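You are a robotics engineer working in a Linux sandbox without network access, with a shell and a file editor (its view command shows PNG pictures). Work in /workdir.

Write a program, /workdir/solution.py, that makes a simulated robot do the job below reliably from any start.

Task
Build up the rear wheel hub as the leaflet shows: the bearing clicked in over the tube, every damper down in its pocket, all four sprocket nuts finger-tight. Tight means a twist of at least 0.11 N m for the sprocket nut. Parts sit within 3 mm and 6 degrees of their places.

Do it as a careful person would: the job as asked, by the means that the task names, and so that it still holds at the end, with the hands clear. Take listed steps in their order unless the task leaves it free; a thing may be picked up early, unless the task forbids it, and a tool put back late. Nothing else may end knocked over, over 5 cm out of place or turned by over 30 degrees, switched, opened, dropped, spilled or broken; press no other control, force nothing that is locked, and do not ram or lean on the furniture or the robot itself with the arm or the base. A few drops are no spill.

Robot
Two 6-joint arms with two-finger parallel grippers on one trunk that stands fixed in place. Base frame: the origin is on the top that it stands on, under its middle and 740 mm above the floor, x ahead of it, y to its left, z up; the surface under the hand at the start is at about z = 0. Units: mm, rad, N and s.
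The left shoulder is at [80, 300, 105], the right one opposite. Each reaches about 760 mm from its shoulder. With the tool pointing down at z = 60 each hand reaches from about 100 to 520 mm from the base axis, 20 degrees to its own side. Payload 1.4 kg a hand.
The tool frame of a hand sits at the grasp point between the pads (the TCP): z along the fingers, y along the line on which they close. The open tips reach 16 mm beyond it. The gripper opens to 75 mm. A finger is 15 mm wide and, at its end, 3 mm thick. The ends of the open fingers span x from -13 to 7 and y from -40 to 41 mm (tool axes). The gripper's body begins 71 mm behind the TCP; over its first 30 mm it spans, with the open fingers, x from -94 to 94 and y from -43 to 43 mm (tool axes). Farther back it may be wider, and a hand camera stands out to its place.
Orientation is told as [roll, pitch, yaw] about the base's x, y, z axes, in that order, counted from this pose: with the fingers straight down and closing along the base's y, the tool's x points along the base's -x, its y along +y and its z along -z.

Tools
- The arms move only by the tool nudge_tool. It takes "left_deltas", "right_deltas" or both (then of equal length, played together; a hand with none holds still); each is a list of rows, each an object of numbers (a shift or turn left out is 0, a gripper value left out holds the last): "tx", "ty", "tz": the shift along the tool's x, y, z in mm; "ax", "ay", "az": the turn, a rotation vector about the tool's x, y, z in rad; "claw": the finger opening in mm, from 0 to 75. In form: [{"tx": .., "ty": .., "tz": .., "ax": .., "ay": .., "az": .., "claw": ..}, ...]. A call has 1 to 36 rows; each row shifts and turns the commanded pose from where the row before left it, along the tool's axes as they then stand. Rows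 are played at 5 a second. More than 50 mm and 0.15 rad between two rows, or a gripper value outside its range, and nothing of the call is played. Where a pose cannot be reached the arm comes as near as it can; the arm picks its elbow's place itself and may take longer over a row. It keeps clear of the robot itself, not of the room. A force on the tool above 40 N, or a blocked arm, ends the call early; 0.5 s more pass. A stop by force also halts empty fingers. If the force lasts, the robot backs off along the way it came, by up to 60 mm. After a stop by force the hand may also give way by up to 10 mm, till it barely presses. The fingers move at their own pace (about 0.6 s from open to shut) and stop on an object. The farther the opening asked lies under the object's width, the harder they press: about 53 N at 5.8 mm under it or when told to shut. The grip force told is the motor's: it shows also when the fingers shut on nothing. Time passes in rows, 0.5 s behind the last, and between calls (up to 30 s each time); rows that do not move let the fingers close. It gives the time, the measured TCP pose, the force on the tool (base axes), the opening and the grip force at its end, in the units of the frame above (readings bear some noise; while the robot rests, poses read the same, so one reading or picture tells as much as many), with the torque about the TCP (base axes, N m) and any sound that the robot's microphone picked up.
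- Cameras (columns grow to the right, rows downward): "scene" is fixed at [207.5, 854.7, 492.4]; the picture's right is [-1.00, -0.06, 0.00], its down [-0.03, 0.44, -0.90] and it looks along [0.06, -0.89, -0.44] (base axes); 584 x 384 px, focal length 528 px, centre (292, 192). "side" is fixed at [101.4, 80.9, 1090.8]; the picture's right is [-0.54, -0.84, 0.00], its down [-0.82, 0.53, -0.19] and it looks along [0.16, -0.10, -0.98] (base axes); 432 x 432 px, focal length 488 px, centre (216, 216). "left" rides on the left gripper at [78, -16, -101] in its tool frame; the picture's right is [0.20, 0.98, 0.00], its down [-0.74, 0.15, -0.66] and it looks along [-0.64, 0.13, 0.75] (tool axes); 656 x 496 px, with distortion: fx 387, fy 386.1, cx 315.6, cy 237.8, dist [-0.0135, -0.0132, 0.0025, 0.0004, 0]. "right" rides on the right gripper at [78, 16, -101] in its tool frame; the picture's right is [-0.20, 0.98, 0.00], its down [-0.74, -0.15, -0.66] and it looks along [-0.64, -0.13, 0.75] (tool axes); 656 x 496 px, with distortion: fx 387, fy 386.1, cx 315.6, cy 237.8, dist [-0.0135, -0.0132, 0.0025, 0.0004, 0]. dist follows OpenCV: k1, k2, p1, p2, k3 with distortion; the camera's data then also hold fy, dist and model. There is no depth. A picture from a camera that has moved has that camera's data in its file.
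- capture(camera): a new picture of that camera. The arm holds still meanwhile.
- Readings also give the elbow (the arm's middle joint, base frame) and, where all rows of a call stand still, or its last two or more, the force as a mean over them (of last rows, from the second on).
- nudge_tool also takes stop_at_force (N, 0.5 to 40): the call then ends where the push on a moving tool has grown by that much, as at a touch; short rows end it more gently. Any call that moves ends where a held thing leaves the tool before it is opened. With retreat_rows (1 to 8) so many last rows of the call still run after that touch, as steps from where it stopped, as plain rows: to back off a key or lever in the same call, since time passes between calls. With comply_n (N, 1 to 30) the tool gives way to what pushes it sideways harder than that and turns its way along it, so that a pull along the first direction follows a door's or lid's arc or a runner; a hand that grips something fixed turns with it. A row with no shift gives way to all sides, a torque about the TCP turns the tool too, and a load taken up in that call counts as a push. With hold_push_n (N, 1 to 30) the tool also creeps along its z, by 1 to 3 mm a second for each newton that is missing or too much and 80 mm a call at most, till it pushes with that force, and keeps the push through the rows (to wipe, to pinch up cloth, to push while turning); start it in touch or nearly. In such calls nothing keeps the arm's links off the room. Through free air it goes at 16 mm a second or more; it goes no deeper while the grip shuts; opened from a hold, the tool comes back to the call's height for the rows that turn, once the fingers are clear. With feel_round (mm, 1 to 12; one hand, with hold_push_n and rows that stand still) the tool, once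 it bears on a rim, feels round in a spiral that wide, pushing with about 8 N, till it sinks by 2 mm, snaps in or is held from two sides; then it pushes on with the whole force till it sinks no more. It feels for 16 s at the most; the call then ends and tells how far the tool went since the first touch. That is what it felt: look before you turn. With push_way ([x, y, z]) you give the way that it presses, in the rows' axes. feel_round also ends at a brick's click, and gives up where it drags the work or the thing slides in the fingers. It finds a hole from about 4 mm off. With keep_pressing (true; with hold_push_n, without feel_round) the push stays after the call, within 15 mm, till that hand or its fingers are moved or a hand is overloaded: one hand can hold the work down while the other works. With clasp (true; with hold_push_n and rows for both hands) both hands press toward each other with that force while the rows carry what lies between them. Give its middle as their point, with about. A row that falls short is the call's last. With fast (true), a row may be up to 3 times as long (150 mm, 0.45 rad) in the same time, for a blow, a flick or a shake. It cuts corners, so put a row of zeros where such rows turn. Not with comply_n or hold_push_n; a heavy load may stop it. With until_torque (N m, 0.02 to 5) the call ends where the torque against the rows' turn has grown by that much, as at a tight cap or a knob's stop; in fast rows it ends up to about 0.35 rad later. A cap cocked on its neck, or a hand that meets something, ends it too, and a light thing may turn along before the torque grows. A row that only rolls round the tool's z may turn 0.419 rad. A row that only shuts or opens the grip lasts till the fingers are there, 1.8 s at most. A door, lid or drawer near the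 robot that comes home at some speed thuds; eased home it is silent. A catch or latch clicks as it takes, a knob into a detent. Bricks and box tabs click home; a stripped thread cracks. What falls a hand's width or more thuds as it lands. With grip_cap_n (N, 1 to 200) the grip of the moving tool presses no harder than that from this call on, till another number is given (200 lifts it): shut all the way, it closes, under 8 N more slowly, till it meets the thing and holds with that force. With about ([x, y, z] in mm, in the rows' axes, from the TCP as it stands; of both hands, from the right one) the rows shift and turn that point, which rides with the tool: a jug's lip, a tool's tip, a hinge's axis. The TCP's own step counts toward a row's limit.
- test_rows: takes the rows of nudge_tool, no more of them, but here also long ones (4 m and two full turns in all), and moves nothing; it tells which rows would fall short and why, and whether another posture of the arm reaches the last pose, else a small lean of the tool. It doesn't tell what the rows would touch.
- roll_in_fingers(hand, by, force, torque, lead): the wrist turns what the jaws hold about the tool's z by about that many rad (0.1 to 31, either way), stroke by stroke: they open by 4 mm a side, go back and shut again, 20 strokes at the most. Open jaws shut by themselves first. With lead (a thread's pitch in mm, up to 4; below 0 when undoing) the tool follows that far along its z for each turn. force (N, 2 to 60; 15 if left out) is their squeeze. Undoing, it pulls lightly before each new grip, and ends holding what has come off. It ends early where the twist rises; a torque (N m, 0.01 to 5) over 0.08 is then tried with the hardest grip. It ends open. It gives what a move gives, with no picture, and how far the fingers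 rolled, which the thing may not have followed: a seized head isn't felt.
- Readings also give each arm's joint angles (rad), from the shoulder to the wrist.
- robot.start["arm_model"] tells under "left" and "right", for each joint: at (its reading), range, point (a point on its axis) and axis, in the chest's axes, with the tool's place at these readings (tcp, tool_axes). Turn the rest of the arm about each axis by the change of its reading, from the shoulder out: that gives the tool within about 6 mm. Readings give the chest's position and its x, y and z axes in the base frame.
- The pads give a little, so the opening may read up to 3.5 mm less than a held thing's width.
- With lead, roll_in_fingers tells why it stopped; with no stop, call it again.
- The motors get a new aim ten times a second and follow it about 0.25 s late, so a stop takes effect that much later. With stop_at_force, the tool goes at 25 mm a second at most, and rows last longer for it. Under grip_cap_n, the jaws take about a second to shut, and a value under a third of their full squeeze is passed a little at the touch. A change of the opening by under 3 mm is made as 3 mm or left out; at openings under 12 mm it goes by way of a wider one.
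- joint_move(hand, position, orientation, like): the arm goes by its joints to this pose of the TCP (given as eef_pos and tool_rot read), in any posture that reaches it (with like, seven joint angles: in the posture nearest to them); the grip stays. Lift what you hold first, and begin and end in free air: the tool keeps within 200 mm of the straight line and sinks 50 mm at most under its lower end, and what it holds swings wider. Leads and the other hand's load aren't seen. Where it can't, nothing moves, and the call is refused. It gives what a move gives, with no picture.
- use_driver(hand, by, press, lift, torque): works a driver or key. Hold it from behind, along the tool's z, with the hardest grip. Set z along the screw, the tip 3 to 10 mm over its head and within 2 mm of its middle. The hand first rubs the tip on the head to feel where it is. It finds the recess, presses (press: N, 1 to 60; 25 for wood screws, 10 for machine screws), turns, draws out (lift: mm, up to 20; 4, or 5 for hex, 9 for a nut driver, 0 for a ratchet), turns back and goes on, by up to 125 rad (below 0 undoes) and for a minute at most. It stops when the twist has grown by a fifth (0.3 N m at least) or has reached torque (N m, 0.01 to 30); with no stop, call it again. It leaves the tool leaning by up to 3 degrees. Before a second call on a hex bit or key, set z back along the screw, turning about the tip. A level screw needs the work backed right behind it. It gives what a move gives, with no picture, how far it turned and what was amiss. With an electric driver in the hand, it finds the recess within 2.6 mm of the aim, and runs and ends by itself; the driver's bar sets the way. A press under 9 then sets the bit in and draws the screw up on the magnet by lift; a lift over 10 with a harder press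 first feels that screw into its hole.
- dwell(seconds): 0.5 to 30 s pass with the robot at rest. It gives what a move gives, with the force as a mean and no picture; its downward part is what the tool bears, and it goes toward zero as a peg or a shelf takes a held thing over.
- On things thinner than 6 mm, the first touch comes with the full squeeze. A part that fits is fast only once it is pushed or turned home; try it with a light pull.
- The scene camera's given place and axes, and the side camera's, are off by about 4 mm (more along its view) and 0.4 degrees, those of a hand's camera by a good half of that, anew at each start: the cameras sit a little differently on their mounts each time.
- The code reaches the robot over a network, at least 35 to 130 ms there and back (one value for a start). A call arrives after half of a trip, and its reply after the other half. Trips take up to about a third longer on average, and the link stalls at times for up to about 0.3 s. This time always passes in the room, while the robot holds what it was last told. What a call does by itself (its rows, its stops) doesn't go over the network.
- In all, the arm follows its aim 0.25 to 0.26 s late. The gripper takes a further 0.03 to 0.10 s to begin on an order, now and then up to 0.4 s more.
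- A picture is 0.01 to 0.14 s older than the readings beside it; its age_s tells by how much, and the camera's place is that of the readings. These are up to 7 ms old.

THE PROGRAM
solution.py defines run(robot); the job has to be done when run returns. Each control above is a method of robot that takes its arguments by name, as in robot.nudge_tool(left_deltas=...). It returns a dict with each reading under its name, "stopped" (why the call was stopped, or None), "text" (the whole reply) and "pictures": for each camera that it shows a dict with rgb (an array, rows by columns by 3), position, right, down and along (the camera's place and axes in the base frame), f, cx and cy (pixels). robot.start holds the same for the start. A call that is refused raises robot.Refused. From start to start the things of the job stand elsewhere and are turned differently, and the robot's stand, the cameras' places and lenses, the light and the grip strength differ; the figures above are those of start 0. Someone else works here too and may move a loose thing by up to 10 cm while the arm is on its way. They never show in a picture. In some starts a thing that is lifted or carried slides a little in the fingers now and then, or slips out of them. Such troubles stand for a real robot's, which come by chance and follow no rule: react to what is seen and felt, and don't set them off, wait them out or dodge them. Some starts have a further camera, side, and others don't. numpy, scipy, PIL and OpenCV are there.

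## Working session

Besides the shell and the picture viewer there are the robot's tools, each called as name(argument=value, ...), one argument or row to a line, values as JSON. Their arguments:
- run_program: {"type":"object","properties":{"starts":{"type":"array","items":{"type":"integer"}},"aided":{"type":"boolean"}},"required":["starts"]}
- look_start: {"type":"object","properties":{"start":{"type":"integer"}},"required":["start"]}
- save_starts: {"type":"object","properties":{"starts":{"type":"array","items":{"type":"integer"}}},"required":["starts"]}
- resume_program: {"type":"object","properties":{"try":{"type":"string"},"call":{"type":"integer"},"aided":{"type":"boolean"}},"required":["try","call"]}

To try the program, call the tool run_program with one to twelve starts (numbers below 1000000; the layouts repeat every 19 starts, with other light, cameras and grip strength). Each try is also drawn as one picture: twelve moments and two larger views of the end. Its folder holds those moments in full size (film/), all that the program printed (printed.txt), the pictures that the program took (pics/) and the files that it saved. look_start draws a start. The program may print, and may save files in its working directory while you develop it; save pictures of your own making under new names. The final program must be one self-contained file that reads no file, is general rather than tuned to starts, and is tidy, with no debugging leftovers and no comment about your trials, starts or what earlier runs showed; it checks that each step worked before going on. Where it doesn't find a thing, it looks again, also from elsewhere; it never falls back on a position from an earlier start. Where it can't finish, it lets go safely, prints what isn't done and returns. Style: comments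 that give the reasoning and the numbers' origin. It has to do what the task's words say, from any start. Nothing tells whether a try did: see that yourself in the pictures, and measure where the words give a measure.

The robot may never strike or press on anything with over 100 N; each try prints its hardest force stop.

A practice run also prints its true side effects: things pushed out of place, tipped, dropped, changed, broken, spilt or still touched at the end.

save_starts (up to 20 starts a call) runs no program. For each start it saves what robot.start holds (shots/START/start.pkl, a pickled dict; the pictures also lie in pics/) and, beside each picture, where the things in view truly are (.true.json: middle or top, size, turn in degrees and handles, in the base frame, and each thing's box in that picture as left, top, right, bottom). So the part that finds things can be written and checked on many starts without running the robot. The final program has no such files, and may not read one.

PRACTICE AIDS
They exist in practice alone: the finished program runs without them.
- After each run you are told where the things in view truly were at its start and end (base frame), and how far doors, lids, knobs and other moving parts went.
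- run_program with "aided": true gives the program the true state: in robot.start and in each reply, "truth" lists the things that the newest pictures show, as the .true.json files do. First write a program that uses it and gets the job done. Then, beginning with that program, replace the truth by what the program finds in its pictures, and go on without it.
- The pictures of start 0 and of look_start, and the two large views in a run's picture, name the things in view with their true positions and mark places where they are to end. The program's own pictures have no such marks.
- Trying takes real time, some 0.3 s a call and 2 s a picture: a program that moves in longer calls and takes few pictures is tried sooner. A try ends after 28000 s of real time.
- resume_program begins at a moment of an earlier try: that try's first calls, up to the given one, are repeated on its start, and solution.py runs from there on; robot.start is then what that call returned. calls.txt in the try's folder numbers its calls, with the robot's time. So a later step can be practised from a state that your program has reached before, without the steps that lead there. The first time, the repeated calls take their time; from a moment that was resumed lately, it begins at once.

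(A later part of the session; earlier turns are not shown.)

run_program(
  starts=[128],
  aided=true,
)

```text
start 128: the program ran to its end; ended at 79 s after 48 calls; force stops 0; side effects: none; picture: runs/041_start128/film.png
truly, at the start (base frame, mm): long distance tube middle [182.0, -61.0, 22.0], turned 26.0 degrees; black rubber damper middle [388.0, -122.0, 22.0], turned 38.0 degrees; black rubber damper middle [460.0, 1.0, 22.0], turned -118.0 degrees; black rubber damper middle [291.0, -301.0, 22.0], turned -171.0 degrees; black rubber damper middle [449.0, -274.0, 22.0], turned 114.0 degrees; sprocket carrier middle [280.0, 220.0, 33.0], turned -90.0 degrees; gold sprocket middle [392.0, 332.0, 29.0], turned -90.0 degrees; short black axle collar middle [224.0, -215.0, 24.0], turned -21.0 degrees; orange wheel bearing middle [201.0, -163.0, 13.0], turned -42.0 degrees; sprocket nut middle [477.0, 121.0, 19.0], turned -34.0 degrees; sprocket nut middle [473.0, -128.0, 19.0], turned -76.0 degrees; sprocket nut middle [255.0, -60.0, 19.0], turned 9.0 degrees; sprocket nut middle [337.0, -307.0, 19.0], turned -85.0 degrees; rear wheel hub middle [315.0, 60.0, 49.0], turned -90.0 degrees; hub parts board middle [350.0, 60.0, 13.0], turned -90.0 degrees; hub leaflet middle [616.0, 62.0, 133.0], turned -89.0 degrees
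truly, at the end (base frame, mm): long distance tube middle [182.0, -61.0, 22.0], turned 26.0 degrees; black rubber damper middle [388.0, -122.0, 22.0], turned 38.0 degrees; black rubber damper middle [460.0, 1.0, 22.0], turned -118.0 degrees; black rubber damper middle [291.0, -301.0, 22.0], turned -171.0 degrees; black rubber damper middle [449.0, -274.0, 22.0], turned 114.0 degrees; sprocket carrier middle [280.0, 220.0, 33.0], turned -90.0 degrees; gold sprocket middle [392.0, 332.0, 29.0], turned -90.0 degrees; short black axle collar middle [224.0, -215.0, 24.0], turned -21.0 degrees; orange wheel bearing middle [201.0, -163.0, 13.0], turned -42.0 degrees; sprocket nut middle [477.0, 121.0, 19.0], turned -34.0 degrees; sprocket nut middle [255.0, -60.0, 19.0], turned 9.0 degrees; sprocket nut middle [337.0, -307.0, 19.0], turned -85.0 degrees; rear wheel hub middle [315.0, 60.0, 49.0], turned -90.0 degrees; orange shop t-shirt middle [408.0, 633.0, 44.0], its own corners (two of the hem, then the upper outer ends) [[400.0, 727.0, 3.0], [426.0, 623.0, 2.0], [279.0, 714.0, 12.0], [467.0, 702.0, 1.0]], the middle of its top edge [376.0, 523.0, 5.0], 12% lying open; hub parts board middle [350.0, 60.0, 13.0], turned -90.0 degrees
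```

```bash
cd /workdir && cut -c1-400 runs/041_start128/log.txt
```

```text
[4 6s] right 0.17 0 [  0.95  -4.39   8.03 -68.37  -2.54  -1.9 ] [0.26, -0.35, -0.01] [-0.4, 0.4, -1.3]
[6 8s] right 0.17 0.8 [  0.03   2.28  -4.88 -70.23  -0.54   2.39] [0.3, -0.43, 0.0] [-3.6, -1.3, -4.5]
[8 10s] right 0.17 1.4 [  1.79  -5.24  14.72 -66.85  -0.99  -3.95] [0.27, -0.31, 0.0] [2.1, 1.3, -0.8]
[10 12s] right 0.17 1.7 [ -0.1    4.43  -6.85 -66.48   0.76  -4.17] [0.28, -0.41, -0.01] [-2.3, -2.0, -4.4]
[12 14s] right 0.17 2.0 [  4.58   2.56  -1.24 -65.86  -3.86  -6.21] [0.28, -0.34, 0.02] [0.0, 0.6, -1.2]
[14 16s] right 0 2.0 [ -0.26   4.62 -10.27 -65.97   1.37  -1.39] [0.32, -0.45, -0.01] [-2.9, -0.5, -4.1]
[16 18s] right -0.17 2.0 [ -1.8   -0.31   4.93 -60.46   4.13   2.84] [0.27, -0.35, 0.03] [0.4, 1.7, -0.4]
[18 22s] right -0.1 -1.0 [  0.21   6.56  -8.41 -61.1    0.44   2.54] [0.27, -0.36, 0.05] [4.4, 3.0, 1.7]
[20 25s] right -0.1 -1.6 [ -2.82   4.34  -0.69 -60.46   2.06   2.44] [0.28, -0.37, -0.02] [1.1, 1.1, 0.2]
[22 27s] right -0.1 -2.0 [  3.94   0.25   4.77 -62.81  -3.51   1.13] [0.23, -0.37, -0.02] [-2.0, -1.8, -3.3]
[24 29s] right 0.15 -2.0 [ -0.69  -3.04   5.65 -68.27  -2.32   4.49] [0.33, -0.41, -0.02] [-5.1, -2.1, -6.7]
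[27 34s] left 0.17 0 [-3.15  3.68 -2.12 -8.15  5.25  1.14] [0.03, -0.03, -0.06] [2.0, -1.8, 1.2]
[29 36s] left 0.17 0.8 [ 1.03 -1.77  4.22 -5.53  3.57 -2.37] [-0.06, -0.01, 0.01] [1.0, -0.7, 1.5]
[31 38s] left 0.17 1.4 [ 2.31 -8.76 14.86 -9.28  2.28  0.46] [0.02, 0.0, -0.02] [2.7, -1.2, 2.6]
[33 40s] left 0.17 1.7 [ 0.24  0.17 -2.37  0.11  1.72 -2.47] [0.01, 0.01, -0.03] [-2.3, 1.8, -2.7]
[35 42s] left 0.17 2.0 [ 0.75 -1.4   5.56 -9.2   3.15  0.49] [0.03, -0.01, -0.02] [1.8, -2.0, 2.5]
[37 44s] left 0 2.0 [ 0.7   2.81 -8.68  2.58  0.79 -2.03] [-0.02, -0.03, -0.03] [-2.4, 2.8, -2.3]
[39 45s] left -0.17 2.0 [  1.45  -8.17  18.93 -14.66   0.26  -1.79] [0.02, 0.03, 0.02] [3.0, -2.4, 1.7]
[41 49s] left -0.1 -1.0 [ 2.59 -3.51  8.65 -9.13  4.28 -6.71] [0.01, -0.06, 0.02] [1.8, -1.7, 0.5]
[43 52s] left -0.1 -1.6 [ 1.82 -0.49 -1.08 -2.68 -1.47 -6.  ] [0.04, -0.02, -0.05] [-1.7, 0.6, -1.6]
[45 54s] left -0.1 -2.0 [  0.79   6.69 -15.19   5.73   0.62  -5.88] [-0.01, -0.02, -0.02] [-2.0, 3.2, -1.5]
[47 56s] left 0.15 -2.0 [ -4.13   6.73 -14.64   8.85   8.46  -0.21] [0.02, 0.0, -0.01] [2.1, -0.5, 1.6]
[48 58s] end
```

```bash
cd /workdir && ls && wc -l src/*.py && cat src/40_arm.py
```

```text
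ba1.py
ba2.py
ba3.py
base0.py
base1.py
build.py
cl.py
collect.py
cr.py
dev
ds.py
e1.py
e2.py
ed.py
ef.py
em.py
em2.py
exp_cal.py
fg.py
fg2.py
fg3.py
last.sh
lg.sh
lib.py
lint.py
mont.py
ov.py
pics
runs
sh1.py
sh2.py
shots
solution.py
src
src_035
src_036
src_038
src_039
src_old
start0
sv.py
t1.py
t10.py
t11.py
t12.py
t13.py
t14.py
t15.py
t16.py
t17.py
t18.py
t19.py
t2.py
t20.py
t21.py
t22.py
t23.py
t24.py
t25.py
t26.py
t27.py
t28.py
t29.py
t3.py
t30.py
t31.py
t32.py
t33.py
t34.py
t35.py
t36.py
t37.py
t38.py
t4.py
t40.py
t41.py
t42.py
t43.py
t5.py
t6.py
t7.py
t8.py
t9.py
tr.py
v
   150 src/10_frames.py
   366 src/20_vision.py
   201 src/30_things.py
   280 src/40_arm.py
   178 src/50_landmarks.py
   301 src/55_parts.py
    91 src/60_room.py
   282 src/65_plans.py
   305 src/70_hands.py
   489 src/80_job.py
  2643 total
# ---------------------------------------------------------------- the arms
# The readings are some degrees and up to 20 mm off. An arm's errors are modelled as a shift and a turn of
# its base, an offset in each joint, sag under the links' weight, and a shift and a turn of the camera.
# All poses outside this class are true ones, in a frame in which the table is level at z = 0.

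ERROR_SPREAD = np.repeat([0.02, 15.0, 0.05, 0.02, 0.006, 2.5], [3, 3, 6, 3, 3, 3])
ROW_SHIFT, ROW_TURN = 40.0, 0.14  # nudge_tool allows 50 mm and 0.15 rad in a row


class Trouble(Exception):
    """Something didn't go as planned; the step goes on from a new look."""


def step_pose(step):
    return moved(np.eye(4), step)


def weight_moments(q):
    """What the shoulder, the elbow and the wrist bear, in kg m, from rough guesses of the links' masses."""
    wrist = 0.016 + 0.16 * np.sin(q[..., 1:4].sum(-1))
    elbow = wrist + 0.4 * np.sin(q[..., 1] + q[..., 2] - FOREARM_BEND)
    return np.stack([elbow + 0.74 * np.sin(q[..., 1]), elbow, wrist], -1)


class Arm:
    def __init__(self, robot, name):
        self.robot, self.name, self.side = robot, name, 1 if name == "left" else -1
        self.take(robot.start)
        self.aim, self.trim, self.goal = self.told, np.zeros(6), self.joints
        self.mount = inverse(self.told) @ camera_pose(robot.start["pictures"][name])
        self.fingers = inverse(self.mount)  # the tool's pose in the camera's frame
        self.errors = np.zeros(len(ERROR_SPREAD))
        self.bias = np.zeros(3)  # a further shift that holds only where the hand now is
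        self.held, self.hold = None, None  # the thing in the fingers, and its pose in the tool's frame
        self.heard_click = False
        self.barred = []  # joint angles that the robot wouldn't go to

    def take(self, reply):
        self.reply = reply
        self.told = shift(*reply[self.name + "_eef_pos"])
        self.told[:3, :3] = Rotation.from_euler("xyz", reply[self.name + "_tool_rot"]).as_matrix() @ TOOL_DOWN[:3, :3]
        self.joints = backward(self.side, self.told)
        self.opening, self.twist = reply[self.name + "_gripper_width"], reply[self.name + "_ft_torque"][2]

    # ---- the model

    def footing(self, errors):
        return shift(*arm_base(self.side) + self.bias) @ step_pose(errors[:6]) @ shift(*-arm_base(self.side))

    @staticmethod
    def slack(q, errors):
        slack = np.zeros_like(q) + errors[6:12]
        slack[..., 1:4] += errors[12:15] * weight_moments(q)
        return slack

    def camera_at(self, q, errors=None):
        errors = self.errors if errors is None else errors
        return self.footing(errors) @ forward(self.side, q + self.slack(q, errors)) @ step_pose(errors[15:]) @ self.mount

    def tool_at(self, q):
        return self.camera_at(q) @ self.fingers

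    def links(self, q):
        return apply(self.footing(self.errors), arm_points(self.side, q + self.slack(q, self.errors)))

    def joints_for(self, tool):
        hand = step_pose(self.errors[15:]) @ self.mount @ self.fingers
        true = q = backward(self.side, inverse(self.footing(self.errors)) @ tool @ inverse(hand))
        for _ in range(3):
            q = true - self.slack(q, self.errors)
        # A stretched elbow stands for "out of reach", whatever its offset.
        q[..., 2] = np.where(true[..., 2] < LOWER[2] - 0.05, true[..., 2], q[..., 2])
        return q

    @property
    def tool(self):
        return self.tool_at(self.joints)

    @property
    def wanted(self):
        """The tool pose that the last move was meant to end in."""
        return self.tool_at(self.goal)

    @property
    def lag(self):
        """How far the tool stays above that pose, as it does when something holds it up."""
        return self.tool[2, 3] - self.wanted[2, 3]

    def raise_hold(self, rise):
        """Takes the held part to be higher by rise, along the camera's line of sight. Returns that shift."""
        ray = place(self.hold) - place(inverse(self.fingers))
        step = ray * rise / (self.tool[2, :3] @ ray)
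        self.hold = shift(*step) @ self.hold
        return self.tool[:3, :3] @ step

    def spare(self, q):
        """The joints' room. The robot heeds their readings, but it is their true angles that meet the stops."""
        return np.minimum(joint_room(q), joint_room(q + self.slack(q, self.errors)) + 0.01)

    def leeway(self, q):
        """That room, but none near angles that are barred."""
        return self.spare(q) * (np.abs(q[..., None, :] - np.reshape(self.barred, (-1, 6))).max(-1) > 0.2).all(-1)

    # ---- moving

    def rows_to(self, path):
        poses = np.array([self.aim] + [moved(pose, self.trim) for pose in forward(self.side, path)])
        steps = inverse(poses[:-1]) @ poses[1:]
        values = np.c_[place(steps), rotvec(steps)].tolist()
        return [dict(zip(("tx", "ty", "tz", "ax", "ay", "az"), row)) for row in values], poses[1:]

    def filled(self, corners, step=ROW_SHIFT):
        """Joint angles from the present goal through the corners, a row apart."""
        path = [self.goal]
        for corner in corners:
            fine = np.linspace(path[-1], corner, 61)
            moves = difference(forward(self.side, fine[1:]), forward(self.side, fine[:-1]))
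            size = np.maximum(np.linalg.norm(moves[:, :3], axis=1) / ROW_TURN, np.linalg.norm(moves[:, 3:], axis=1) / step)
            along = np.r_[0, np.cumsum(size + 1e-9)]
            marks = np.linspace(0, along[-1], int(along[-1]) + 2)[1:]
            path += list(np.stack([np.interp(marks, along, joint) for joint in fine.T], 1))
        return np.array(path[1:])

    def play(self, path, claws=None, **options):
        """Plays one row for each set of joint angles. claws maps row numbers to openings.

        Returns False if it ended early at the torque asked for.
        """
        rows, poses = self.rows_to(path)
        for number, claw in (claws or {}).items():
            rows[number]["claw"] = float(np.clip(claw, 0, OPEN))
        for first in range(0, len(rows), 36):
            try:
                self.take(self.robot.nudge_tool(**{self.name + "_deltas": rows[first:first + 36]}, **options))
            except self.robot.Refused as refusal:
                raise Trouble(str(refusal))
            last = min(first + 36, len(rows)) - 1
            self.aim, self.goal = poses[last], path[last]
            self.heard_click |= "snap" in self.reply["text"]
            if self.reply["stopped"] or "out of reach" in self.reply["text"]:
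                self.anchor()
                if "torque grew" in self.reply["text"]:
                    return False
                self.barred.append(self.joints)
                raise Trouble(self.reply["stopped"] or "the %s hand can't get there" % self.name)
        return True

    def anchor(self):
        """After a stop, the robot's command lies about where the tool is."""
        self.aim, self.trim, self.goal = self.told, np.zeros(6), self.joints

    def can_play(self, path):
        """Asks the robot, which knows its own body better than the room's model does."""
        rows = self.rows_to(path[::-1][::len(path) // 37 + 1][::-1])[0]
        try:
            return "every row is in reach" in self.robot.test_rows(**{self.name + "_deltas": rows})["text"]
        except self.robot.Refused:
            return False

    def line(self, tool, step=15.0):
        """Joint angles along the straight way from the wanted pose to another."""
        start = self.wanted
        move = difference(tool, start)
        count = int(max(np.linalg.norm(move[:3]) / (0.9 * ROW_TURN), np.linalg.norm(move[3:]) / step)) + 1
        return self.joints_for(np.array([moved(start, move * (k + 1) / count) for k in range(count)]))

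    def glide(self, tool, step=15.0, **options):
        self.play(self.line(tool, step), **options)

    def set_claw(self, opening, **options):
        self.play(np.array([self.goal] * 2), {0: opening}, **options)

    def back_off(self, tool):
        """Glides toward a pose as far as the joints allow, and gains what then lacks of its height by the shoulder."""
        path = self.line(tool, 7.0)
        path = np.vstack([self.goal, path[np.cumprod(self.spare(path) > min(0.02, self.spare(self.goal))).astype(bool)]])
        swings = lifted(path[-1], np.arange(1, 16)[:, None] * 0.018)
        self.play(np.vstack([path, swings[self.tool_at(swings)[:, 2, 3] < tool[2, 3] + 3]])[int(len(path) > 1):])

    def find_command(self):
        """The robot's command is known only as a sum of steps. In free air the tool rests within 0.5 degrees and 4 mm of it."""
        off = difference(self.told, self.aim).reshape(2, 3)
        sizes = np.linalg.norm(off, axis=1) + 1e-9
        self.aim = moved(self.aim, (off * (1 - 0.7 * np.minimum([0.5 * DEG, 4.0] / sizes, 1))[:, None]).ravel())

    def take_up_lag(self):
        """Shifts the commands from now on by as much as the tool trails them in free air."""
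        self.trim[3:] = place(self.aim) - place(self.told)

    def settle(self, within=0.8):
        """Trims the command until the tool is where it is wanted. The joints stick by up to a millimetre."""
        for _ in range(3):
            # Friction reads as up to 0.3 N m. More is a touch far behind the fingertips.
            if np.linalg.norm(self.reply[self.name + "_ft_torque"]) > 1.2:
                self.barred.append(self.goal)
                raise Trouble("the %s hand bears on something" % self.name)
            error = difference(forward(self.side, self.goal), self.told)
            if np.linalg.norm(error[3:5]) < within and abs(error[5]) < 2 * within:
                return
            self.trim = self.trim + 0.7 * error
            self.play(self.goal[None])

    def look(self):
        picture = self.robot.capture(camera=self.name)["pictures"][self.name]
        self.told = camera_pose(picture) @ inverse(self.mount)
        self.joints = backward(self.side, self.told)
        return HandView(self, picture)


class HandView(View):
    def __init__(self, arm, picture):
        super().__init__(picture, None)
        self.arm, self.joints, self.picture = arm, arm.joints, picture
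        self.finger_solids = finger_solids(arm.opening)
        self.behind([])

    def behind(self, things):
        """Brings the camera's pose up to date, and counts the fingers and these things as in the way."""
        self.pose = self.arm.camera_at(self.joints)
        self.tool = self.pose @ self.arm.fingers
        self.hide_behind([(self.finger_solids, self.tool)] + [(thing.kind.screen, thing.pose) for thing in things])
        self.seams = np.vstack([np.zeros((0, 2, 3))] + [apply(thing.pose, thing.kind.seams) for thing in things])
        return self

    def taken_from(self, joints):
        """The view as it would be from other joint angles, for telling what it would show."""
        other = copy.copy(self)
        other.joints = joints
        return other


class Calibration:
    """Both arms' errors, from sightings of things that stand level at a known height."""

    def __init__(self, arms):
        self.arms, self.sightings = arms, []

    def add(self, view, landmark, fit, blur=1.0):
        # What the model leaves unexplained: about 0.1 degrees and 0.4 mm at the tool, times blur.
        lever = np.eye(6)
        lever[3:, :3] = np.cross(np.eye(3), place(fit.pose) - place(view.tool)).T
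        noise = lever @ np.diag(np.repeat([0.1 * DEG * blur, 0.4 * blur], 3) ** 2) @ lever.T
        weight = np.linalg.solve(np.eye(6) + fit.information @ noise, fit.information)
        root = np.linalg.cholesky((weight + weight.T) / 2 + 1e-8 * np.eye(6)).T
        self.sightings.append((view.arm, view.joints, landmark, inverse(view.pose) @ fit.pose, root))

    def solve(self):
        """Also shifts and turns the landmarks on their levels. Returns each sighting's misfit."""
        arms, joints, marks, seen, roots = zip(*self.sightings)
        joints, seen, roots = np.array(joints), np.array(seen), np.array(roots)
        landmarks, count = list(dict.fromkeys(marks)), len(ERROR_SPREAD)
        which, starts = np.array([landmarks.index(mark) for mark in marks]), np.array([mark.pose for mark in landmarks])
        owned = [np.array([owner is arm for owner in arms]) for arm in self.arms]
        spread = np.r_[ERROR_SPREAD, ERROR_SPREAD, np.tile([50.0, 50.0, 0.5], len(landmarks))]

        def landmark_poses(values):
            x, y, yaw = values[2 * count:].reshape(-1, 3).T
            return shift(x, y) @ starts @ turn(Z, yaw)

        def misfits(values):
            cameras = np.zeros_like(seen)
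            for k, (arm, own) in enumerate(zip(self.arms, owned)):
                if own.any():
                    cameras[own] = arm.camera_at(joints[own], values[k * count:(k + 1) * count])
            return np.einsum("nij,nj->ni", roots, difference(cameras @ seen, landmark_poses(values)[which]))

        values = np.r_[self.arms[0].errors, self.arms[1].errors, np.zeros(3 * len(landmarks))]
        for _ in range(6):
            errors = misfits(values)
            rates = np.stack([(misfits(values + 1e-3 * step) - errors) / 1e-3 for step in np.diag(spread)], -1)
            # Cauchy weights, so that a false sighting or a thing that was moved does no harm.
            sizes = (errors ** 2).sum(1)
            weights = 1 / np.sqrt(1 + sizes / max(12.0, np.median(sizes)))
            rates, errors = (rates * weights[:, None, None]).reshape(-1, len(values)), (errors * weights[:, None]).ravel()
            values -= spread * np.linalg.solve(rates.T @ rates + np.eye(len(values)), rates.T @ errors + values / spread)
        for k, arm in enumerate(self.arms):
            arm.errors = values[k * count:(k + 1) * count]
        for landmark, pose in zip(landmarks, landmark_poses(values)):
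            landmark.pose = pose
        return np.linalg.norm(misfits(values), axis=1)
```

```bash
cd /workdir && cat src/80_job.py
```

```text
# ---------------------------------------------------------------- the job

ORDER = [TUBE, BEARING] + 4 * [DAMPER] + [CARRIER, SPROCKET] + 4 * [NUT] + [COLLAR]  # as the leaflet numbers them
PITCH = 1.25  # of the M8 studs
NUT_CLEAR, NUT_LIGHT = 23.0, 10.5  # openings: 4 mm off its corners, and some 20 N on its flats


class Job(Eyes):
    def __init__(self, robot):
        super().__init__(robot)
        self.planner, self.to_do, self.plan = Planner(self.room, self.arms), list(ORDER), None

    def build(self):
        self.survey(ORDER)
        note("save", self, "survey")
        self.go_on()

    def go_on(self):
        while self.to_do:
            self.mount(self.to_do[0])
            self.to_do.pop(0)
            note("save", self, "left%d" % len(self.to_do))

    def mount(self, kind):
        """Gets one part from the table into its place. After a trouble it goes on from wherever the part then is."""
        self.plan, troubled, failures = None, False, 0
        self.planner.failures, self.planner.daring = Counter(), 0.0
        for arm in self.arms:
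            arm.barred = []
        for _ in range(16):
            try:
                if troubled:
                    self.recover()
                troubled = False
                if not (self.plan and (self.plan.arm.held or self.plan.part in self.room.assembly)):
                    self.plan, failures = self.choose(kind), 0
                    self.take(self.plan)
                if self.plan.arm.held:
                    self.plan = self.onward(self.plan, failures > 2)
                    if not self.plan.seats:
                        self.put_down(self.plan)
                        continue
                    (self.start_nut if kind is NUT else self.insert)(self.plan)
                (self.screw if kind is NUT else self.secure)(self.plan)
                return
            except Trouble as trouble:
                note("TROUBLE", trouble)
                troubled, failures = True, failures + 1
                if self.plan:
                    self.planner.failures[self.plan.arm, self.plan.grip] += 1
        raise Stuck("the %s won't get into its place" % kind.name)

    def recover(self):
        """Gets the hands clear, finds out whether they still hold anything, and seeks what was lost."""
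        for arm in self.arms:
            if np.abs(arm.goal - own(arm, PARK)).max() < 0.05 and not arm.held:
                continue
            if arm.held in self.room.assembly:
                # A nut that has been turned on its stud would take the carrier along.
                self.let_go(arm, NUT_CLEAR)
            elif arm.held:
                arm.set_claw(0)
                if arm.opening < 0.55 * self.plan.grip.width:
                    arm.held.pose = arm.tool @ arm.hold
                    self.lost.append(arm.held)
                    self.room.things.remove(arm.held)
                    arm.held = None
            elif arm.reply[arm.name + "_gripper_force"] > 5:
                arm.set_claw(arm.opening + 10)
            arm.back_off(shift(z=25) @ arm.wanted if arm.held else arm.wanted @ shift(z=-25))
        while self.lost:
            self.seek([self.lost[-1].kind], self.lost[-1].middle)
            self.lost.pop()

    def give_up(self):
        """Puts down what a hand holds."""
        try:
            self.lost.clear()
            self.recover()
            if self.plan and self.plan.arm.held:
                self.put_down(self.onward(self.plan, True))
        except Trouble as trouble:
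            print("could not put the part down:", trouble)

    def finish(self):
        for arm in self.arms:
            try:
                self.park(arm)
            except Trouble as trouble:
                print("could not park:", trouble)

    # ---- choosing

    def choose(self, kind):
        room = self.room
        if not room.loose(kind):
            self.seek([kind])
        if not room.loose(kind):
            # It may have been taken for a part of another kind.
            room.things, self.ghosts = room.besides(*room.loose(*RESTS)), []
            self.seek([one for one in self.to_do if one in RESTS or one is kind])
        if not room.loose(kind):
            raise Stuck("no %s is to be found" % kind.name)
        plan = cheapest(filter(None, (self.planner.direct(part) for part in room.loose(kind))))
        # Beyond this cost a plan is at a joint's limit or within 2 mm of something.
        if not plan or plan.cost > 11:
            plan = cheapest(filter(None, [plan] + [self.planner.relayed(part) for part in room.loose(kind)]))
        if not plan:
            part = room.loose(kind)[0]
            if self.planner.daring > 2:
                self.ghosts.append(part)
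                self.lose(part, "can't be reached")
            # The arm is soft, and a finger that grazes something by 2 mm slides past it.
            self.planner.daring += 0.7
            self.see_part(part, self.look_out(part.middle[None], np.ones(1), room.besides(part)))
            raise Trouble("the %s lies awkwardly" % kind.name)
        note("PLAN", kind.name, plan.part.middle.round(), int(tilt_of(plan.part.pose) / DEG), plan.arm.name, "lean", round(plan.grip.lean / DEG), "cost", float(plan.cost), plan.seats, apply(plan.end, kind.middle).round())
        return plan

    def onward(self, plan, anew):
        """The plan for the part as the fingers really hold it. anew: it is to be put down and taken again."""
        arm, part, grip = plan.arm, plan.part, plan.grip
        held = plan.ending(0.0, plan.origin, False)  # back where it came from, unless there is a better place
        held.grip = grip.as_held(arm.hold)
        cost, mouth = self.planner.seating(arm, held.grip, part) if plan.seats and not anew else (np.inf, None)
        if np.isfinite(cost):
            plan = held.ending(cost, mouth, True)
        else:
            self.planner.failures[arm, grip] += plan.seats
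            plan = self.planner.putting(part, [held]) or held
        plan.grip = grip
        note("  onward", plan.seats, float(cost), apply(plan.end, part.kind.middle).round(), int(tilt_of(plan.end) / DEG))
        return plan

    # ---- taking and putting down

    def take(self, plan):
        arm, grip, part = plan.arm, plan.grip, plan.part
        part.pose = part.pose @ plan.symmetry
        for _ in range(3):
            tool = part.pose @ grip.tool
            hover = arm.joints_for(tool @ shift(z=-HOVER))
            self.travel(arm, hover, OPEN if self.room.clearance(arm, hover, OPEN) > 5 else grip.opening)
            self.see_part(part, arm.look())
            # Each look moves the part by up to a millimetre, which mustn't undo a tight plan.
            if not np.isfinite(self.planner.taking(arm, grip, part.pose[None], part, 1.2)[0]):
                raise Trouble("the %s lies otherwise than it seemed" % part.kind.name)
            change = difference(part.pose @ grip.tool, tool)
            if np.linalg.norm(change[:3]) < 15 * DEG and np.linalg.norm(change[3:]) < 10:
                break
        tool = part.pose @ grip.tool
        path = arm.line(tool @ shift(z=-HOVER / 2))
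        arm.play(np.vstack([path, path[-1], path[-1]]), {0: grip.opening})
        arm.settle()
        arm.glide(tool, 5.0)
        arm.settle()
        hold, plan.origin = inverse(arm.tool) @ part.pose, part.pose
        arm.set_claw(0)
        note("  took", part.kind.name, arm.opening, difference(arm.tool, tool) * [57, 57, 57, 1, 1, 1])
        if arm.opening < 3:
            self.ghosts.append(part)
            self.lose(part, "wasn't between the fingers")
        # The pads give by up to 3.5 mm; a nut held by its flange is 4 mm wider.
        if not -5 < arm.opening - grip.width < 4:
            raise Trouble("the fingers didn't close on the %s as they should" % part.kind.name)
        # Closing centres the part between the fingers.
        arm.held, arm.hold = part, shift(y=place(inverse(grip.tool))[1] - place(hold)[1]) @ hold
        for each in self.arms:
            each.heard_click = False
        arm.back_off(shift(z=10) @ tool @ shift(z=12 - HOVER))
        self.see_held(plan, arm.look(), 1.0)

    def let_go(self, arm, opening):
        arm.held.pose, arm.held = arm.tool @ arm.hold, None
        arm.set_claw(opening)

    def put_down(self, plan):
        arm, part = plan.arm, plan.part
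        tool = plan.end @ inverse(arm.hold)
        self.travel(arm, arm.joints_for(shift(z=25) @ tool))
        arm.glide(shift(z=9) @ tool, 8.0)
        arm.take_up_lag()
        # Heights are known to about 2 mm here, and the arm is soft.
        arm.glide(shift(z=-2.5) @ tool, 4.0)
        self.let_go(arm, plan.grip.opening)
        level = apply(plan.end, part.kind.points)[:, 2].min()
        attitude = turn(Z, yaw_of(plan.end)) if tilt_of(plan.end) < 50 * DEG else turn(rotvec(plan.end))
        part.pose = set_on(part.kind, attitude, *apply(plan.end, part.kind.middle)[:2], level)
        part.flat, part.level = True, part.pose[2, 3]
        arm.back_off(tool @ shift(z=-HOVER))

    # ---- getting a part into its seat

    def tool_over(self, plan, height):
        """The tool's pose that holds the part so high over its mouth."""
        return self.room.base.pose @ shift(z=height) @ plan.end @ inverse(plan.arm.hold)

    def approach(self, plan):
        """Brings the held part to 3 mm over its mouth, by pictures that show both."""
        arm = plan.arm
        self.travel(arm, lifted(arm.joints_for(self.tool_over(plan, OVER_MOUTH)), 0.05))
        for heights in ([OVER_MOUTH, 3.0], None):
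            view = arm.look()
            self.see_held(plan, view)
            self.see_base(view)
            arm.take_up_lag()
            if heights:
                arm.play(np.vstack([arm.line(self.tool_over(plan, heights[0])), arm.joints_for(self.tool_over(plan, heights[1]))]))
        note("  trim", arm.trim[3:])

    def peck(self, arm, last, aim, depth):
        """Lifts the part off the last aim, if any, and lowers it to depth below a new one."""
        rise = [] if last is None else [arm.line(shift(z=7) @ last, 5.0), arm.joints_for(shift(z=7) @ aim)]
        arm.play(np.vstack(rise + [arm.joints_for(shift(z=np.r_[3, 3, np.linspace(0.5, -depth, 4)]) @ aim)]))

    def offset(self, plan, view):
        """The step from the mouth to the held part's foot, while that may be touching."""
        foot = shift(*plan.part.kind.middle[:2])
        base = self.fit_base(view, FLEX * plan.arm.lag)
        return difference(view.tool @ plan.arm.hold @ foot, base @ plan.end @ foot)

    def standing(self, plan, least):
        """That step, from a new picture. least: how deep a part must seem to be to count as having entered."""
        arm, kind, view = plan.arm, plan.part.kind, plan.arm.look()
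        self.see_held(plan, view)
        step = self.offset(plan, view)
        if arm.lag > 2 and kind in (TUBE, BEARING, COLLAR, NUT) and -step[5] < min(least, 8):
            # The picture tells a small part's distance to 2 mm only. But one that is held up stands on the mouth or its chamfer.
            note("   by ray", step[5])
            step[3:] += arm.raise_hold(np.clip(step[5], 0 if kind is NUT else -0.7, 0) - step[5])
        note("   stands", step * [57, 57, 57, 1, 1, 1], "lag", float(arm.lag), arm.reply[arm.name + "_contact_force"])
        if tilt_of(inverse(self.room.base.pose @ plan.end) @ arm.wanted @ arm.hold) > 4.5 * DEG:
            raise Trouble("the %s has tipped in the fingers" % kind.name)
        return step

    def turn_held(self, arm, angles, sink=0.0):
        """Turns the held part about its upright middle line, as far as the joints allow."""
        axis = apply(arm.wanted @ arm.hold, arm.held.kind.middle)
        path = arm.joints_for(shift(z=-sink) @ about(axis, turn(Z, angles)) @ arm.wanted)
        able = arm.spare(path) > 0.02
        arm.play(path[able] if able.any() else arm.goal[None])

    def corrected(self, plan, aim, step):
        """The next aim. A fifth of the miss is left, since part of it is chance, and so is a slant of 1.5 degrees."""
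        kind, held, mouth = plan.part.kind, aim @ plan.arm.hold, self.room.base.pose @ plan.end
        foot, slant = apply(held, kind.middle * [1, 1, 0]), np.cross(held[:3, 2], mouth[:3, 2])
        turning = unit(slant) * max(np.linalg.norm(slant) - 1.5 * DEG, 0) - 0.7 * step[2] * Z * (kind in (DAMPER, CARRIER, SPROCKET))
        return shift(*-0.8 * step[3:5], mouth[2, 3] - foot[2]) @ about(foot, turn(turning)) @ aim

    def insert(self, plan):
        """Each move ends up to a millimetre off, more than most seats allow. So it pecks, looks and corrects."""
        arm, seat = plan.arm, plan.seat
        twist = seat.twist * np.array([1, 2, 3, 2, 1, 0, -1, -2, -3, -2, -1, 0]) / 3
        self.approach(plan)
        last, aim = None, self.tool_over(plan, 0)
        for _ in range(8):
            for stage, (depth, least) in enumerate(seat.stages):
                if stage:
                    arm.glide(shift(z=-depth) @ aim, 3.0)
                else:
                    self.peck(arm, last, aim, depth)
                step = self.standing(plan, least)
                entered = -step[5] > least
                if not entered and np.linalg.norm(step[3:5]) < 2.2:
                    # Turned to and fro on a rim, a part rolls toward the hole's middle.
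                    self.turn_held(arm, twist)
                    entered = -self.standing(plan, least)[5] > least
                if not entered:
                    break
            else:
                self.room.assembly.append(plan.part)
                self.let_go(arm, plan.grip.width + 7)
                self.withdraw(arm, seat.entry + OVER_MOUTH)
                return
            last, aim = aim, self.corrected(plan, aim, step)
        raise Trouble("the %s doesn't go in" % plan.part.kind.name)

    def withdraw(self, arm, height):
        arm.back_off(shift(z=height) @ arm.wanted)
        arm.play(arm.filled([lifted(arm.goal, 0.08)] * 3), {0: OPEN})

    # ---- getting it home

    def secure(self, plan):
        """Makes sure that the part has gone home."""
        plan.part.pose = self.room.base.pose @ shift(z=-plan.seat.depth) @ plan.end
        # Black parts, and the tube deep in its bore, show too badly in their seats.
        (self.secure_by_feel if plan.part.kind in (TUBE, DAMPER, COLLAR) else self.secure_by_sight)(plan)
        self.take_as_home(plan)

    def secure_by_feel(self, plan):
        high = plan.seat.depth - plan.seat.enough
        for beyond in (8, 12, 15):
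            high = self.press(plan, high, beyond)
            if high < -5:
                self.room.assembly.remove(plan.part)
                self.lose(plan.part, "isn't in its seat")
            if high < 1.8:
                return
        raise Stuck("the %s is stuck short of its place" % plan.part.kind.name)

    def secure_by_sight(self, plan):
        part, felt = plan.part, None
        for presses in range(3):
            high, tilt = self.see_seated(plan)
            if part.kind is BEARING:
                # Before its click it stands 2.2 mm high, so without the sound the picture must be clear about it.
                clicked = any(arm.heard_click for arm in self.arms)
                home = clicked and (high or 0) < 2.5 or presses > 0 and high is not None and high < 0.6
            else:
                home = high is not None and high < 1.8 and tilt < 3.5 * DEG or felt is not None and abs(felt) < 1.8
            if home:
                return
            if presses == 2 or high is not None and tilt > 7 * DEG:
                break
            felt = self.press(plan, plan.seat.depth - plan.seat.enough if high is None else high, 21 if part.kind is BEARING else 8)
        self.room.assembly.remove(part)
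        part.flat = False
        raise Trouble("the %s is stuck short of its place" % part.kind.name)

    def take_as_home(self, plan):
        room, part, below = self.room, plan.part, self.room.base
        part.pose = below.pose @ shift(z=-plan.seat.depth) @ plan.end
        if part.kind is CARRIER:
            room.base, part.level = part, below.level + place(plan.end)[2] - plan.seat.depth
        elif part.kind is SPROCKET:
            room.things.remove(part)
            room.assembly.remove(part)
            below.kind = WHEEL

    def press(self, plan, high, beyond):
        """Pushes on a part's top with the fingertips. Returns how far above home they find it.

        high: how far above home it may stand. beyond: by how many mm the command may pass the tips; each adds 1.7 N.
        """
        way = self.planner.pressing(plan)
        if not way:
            raise Trouble("the %s can't be pressed" % plan.part.kind.name)
        arm, tool, over = way.arm, way.end @ way.grip.tool, max(high, 0) + 6
        self.planner.failures[arm, way.grip] += 1
        self.travel(arm, lifted(arm.joints_for(shift(z=over) @ self.room.base.pose @ tool), 0.04), way.grip.opening)
        arm.glide(shift(z=over) @ self.room.base.pose @ tool, 6.0)
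        self.see_base(arm.look())
        arm.take_up_lag()
        aim = self.room.base.pose @ tool
        arm.play(arm.joints_for(shift(z=[over, over]) @ aim))
        depth = min(beyond, 12) - max(high, 0)
        while True:
            arm.glide(shift(z=-depth) @ aim, 3.0)
            note("  press", float(depth), float(arm.lag), arm.reply[arm.name + "_contact_force"], arm.heard_click)
            if arm.heard_click or depth > beyond - 1 or arm.lag > beyond:
                break
            depth = min(depth + (3 if arm.lag > 4 else 8), beyond)
        view = arm.look()
        # The tips touch some 0.8 mm before their outline does.
        high = place(view.tool)[2] - place(self.fit_base(view, FLEX * arm.lag) @ tool)[2] - 0.8
        note("  felt", float(high), way.arm.name, round(way.grip.lean / DEG))
        self.withdraw(arm, depth + over)
        return high

    # ---- the nuts

    def start_nut(self, plan):
        """Stands the nut on its stud, where it drops by 4 mm if it is well centred, and starts its thread."""
        arm, seat = plan.arm, plan.seat
        self.approach(plan)
        last, aim = None, self.tool_over(plan, 0)
        for _ in range(14):
            self.peck(arm, last, aim, seat.entry)
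            step = self.standing(plan, seat.enough)
            if -step[5] > seat.enough or np.linalg.norm(step[3:5]) < 1.5:
                if self.thread_takes(plan):
                    return self.let_go(arm, NUT_CLEAR)
                # So it stood on top of the stud, however deep it seemed.
                step[3:] += arm.raise_hold(-step[5])
            last, aim = aim, self.corrected(plan, aim, step)
        raise Trouble("the nut doesn't take the thread")

    def thread_takes(self, plan):
        """Turns the nut under a push of some 8 N, and tells whether it then stays on its stud under a pull of 12 N."""
        arm = plan.arm
        self.room.assembly.append(plan.part)
        self.turn_held(arm, -np.arange(1, 16) * 7 * DEG, np.clip(5 - arm.lag, 0, 3))
        view = arm.look()
        before = inverse(view.tool) @ self.fit_base(view, FLEX * arm.lag)
        arm.glide(shift(z=arm.lag + 7.5) @ arm.wanted, 4.0)
        view = arm.look().behind([plan.part])
        # The carrier only lies in the hub, so a nut in its thread may lift it at that side.
        guesses = [view.tool @ before, slid(WHEEL.shape, self.room.base.pose, view, 24, 2.0)[1]]
        after = inverse(view.tool) @ likeliest(WHEEL.shape, guesses, view, [0.02, 0.02, 0.03, 3, 3, 3]).pose
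        parted = np.linalg.norm(place(after @ plan.end) - place(before @ plan.end))
        note("   pulled", float(parted), "lag", float(arm.lag))
        # The thread's play and the pads give under 1 mm. A free hand moves by 3 mm or more, the rest is lost in the arm.
        if parted < 1.7:
            arm.glide(shift(z=-5.5) @ arm.wanted, 4.0)
            return True
        self.room.assembly.remove(plan.part)
        return False

    def back_to_nut(self, plan, depth):
        """Sets the open fingers around a nut that was left on its stud. Returns how far down that it is."""
        arm = plan.arm
        self.travel(arm, lifted(arm.joints_for(self.room.base.pose @ shift(z=16 - depth) @ plan.end @ plan.grip.tool), 0.03), NUT_CLEAR + 3)
        depth = self.nut_depth(plan, depth)
        if depth is None:
            self.room.assembly.remove(plan.part)
            self.lose(plan.part, "has come off its stud")
        onto = self.room.base.pose @ shift(z=-depth) @ plan.end @ plan.grip.tool
        arm.glide(shift(z=14) @ onto)
        arm.settle()
        arm.glide(onto, 4.0)
        return depth

    def screw(self, plan):
        """Runs the nut down in strokes, fast while it is well above the sprocket, and tightens it."""
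        seat, nut = plan.seat, plan.part
        depth = np.clip(place(self.room.base.pose @ plan.end)[2] - place(nut.pose)[2], 2.5, seat.depth)
        if np.linalg.norm(place(nut.pose @ plan.grip.tool) - place(plan.arm.wanted)) > 14:
            self.plan = plan = self.planner.regripping(plan) or plan
            depth = self.back_to_nut(plan, depth)
        arm, grip = plan.arm, plan.grip
        arm.trim, free, gain = np.zeros(6), 0.04, 0.0
        for _ in range(22):
            seen = self.nut_depth(plan, depth + gain)
            stalled = gain > 0 and seen is not None and seen - depth < 0.3 * gain
            depth = depth + gain if seen is None else seen
            nut.pose = self.room.base.pose @ shift(z=-depth) @ plan.end
            here = nut.pose @ turn(Z, yaw_of(inverse(nut.pose) @ arm.wanted @ inverse(grip.tool)))
            rooms = turning_room(arm, grip, here, (0, -1))
            back, fore = (np.cumprod(way[1:] > np.minimum(way[:-1], 0.035)).sum() * TURN_STEPS[1] for way in (np.roll(rooms[::-1], 1), rooms))
            if back + fore < 45 * DEG:
                raise Trouble("there is no room to turn the nut")
            # A light grip that meets the seat slips over the nut's corners; only a full one can tighten it.
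            fast = depth < seat.depth - 0.7 and not stalled

            def turned(angles, lead, sink=0.0):
                return arm.joints_for(here @ shift(z=-sink - lead * (angles + back) / (2 * np.pi)) @ turn(Z, -angles) @ grip.tool)

            backs = np.linspace(0, -back, int(back / 0.4) + 2)[1:]
            # Two rows pass before the fingers close, since the hand swings some millimetres wide and comes to rest late.
            arm.play(np.vstack([arm.goal, turned(np.r_[backs, [-back] * 3], 0)]), {0: NUT_CLEAR, len(backs) + 3: NUT_LIGHT * fast}, fast=True)
            if arm.opening < (NUT_LIGHT + 0.6 if fast else 7):
                raise Trouble("the fingers have missed the nut")
            fores = np.linspace(-back, fore, int((back + fore) / (0.4 if fast else 0.12)) + 2)[1:]
            options = {"fast": True, "until_torque": 0.3} if fast else {"until_torque": 0.15}
            gain = PITCH * (back + fore) / (2 * np.pi)
            # One that stays at the top of its stud hasn't found the thread, and gets a push.
            if arm.play(turned(np.r_[fores, fore], PITCH, 4.0 * (stalled and depth < 7)), **options):
                free = np.clip(arm.twist, 0.02, 0.07) if fast else free
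                note("  stroke", round(back / DEG), round(fore / DEG), fast, arm.opening, arm.twist)
            elif self.tighten(plan, free):
                depth = self.nut_depth(plan, seat.depth - 1)
                arm.set_claw(NUT_CLEAR)
                if depth is not None and depth < seat.depth - 1.5:
                    raise Trouble("the nut jams on its stud")
                nut.pose = self.room.base.pose @ shift(z=-seat.depth) @ plan.end
                return self.withdraw(arm, 16)
        raise Trouble("the nut doesn't come tight")

    def tighten(self, plan, free):
        """Goes on in small steps, and tells whether the nut is tight. free: the twist that is read while it spins.

        The task asks for 0.11 N m. The wheel starts to turn along on its mat at about 0.3 N m.
        """
        arm, start, opening = plan.arm, self.fit_base(plan.arm.look()), plan.arm.opening
        for _ in range(7):
            axis = place(arm.wanted @ inverse(plan.grip.tool))
            path = arm.joints_for(about(axis, turn(Z, [-0.06, -0.06])) @ arm.wanted)
            if arm.spare(path).min() < 0.0:
                return False
            arm.play(path)
            twist, along = arm.twist - free, -yaw_of(inverse(start) @ self.fit_base(arm.look()))
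            note("  tighten", arm.twist, "free", free, "along", float(along / DEG), arm.opening)
            # A nut that forces the full grip apart, or drags the wheel round, won't take much more.
            if twist > 0.22 or twist > 0.14 and (arm.opening > opening + 0.6 or along > 3 * DEG):
                return True
            if along > 6 * DEG:
                break
        return False


def run(robot):
    job = Job(robot)
    try:
        job.build()
    except (Stuck, Trouble) as trouble:
        job.give_up()
        print("stopped: %s. Not done: %s." % (trouble, ", ".join(kind.name for kind in job.to_do)))
    job.finish()
```

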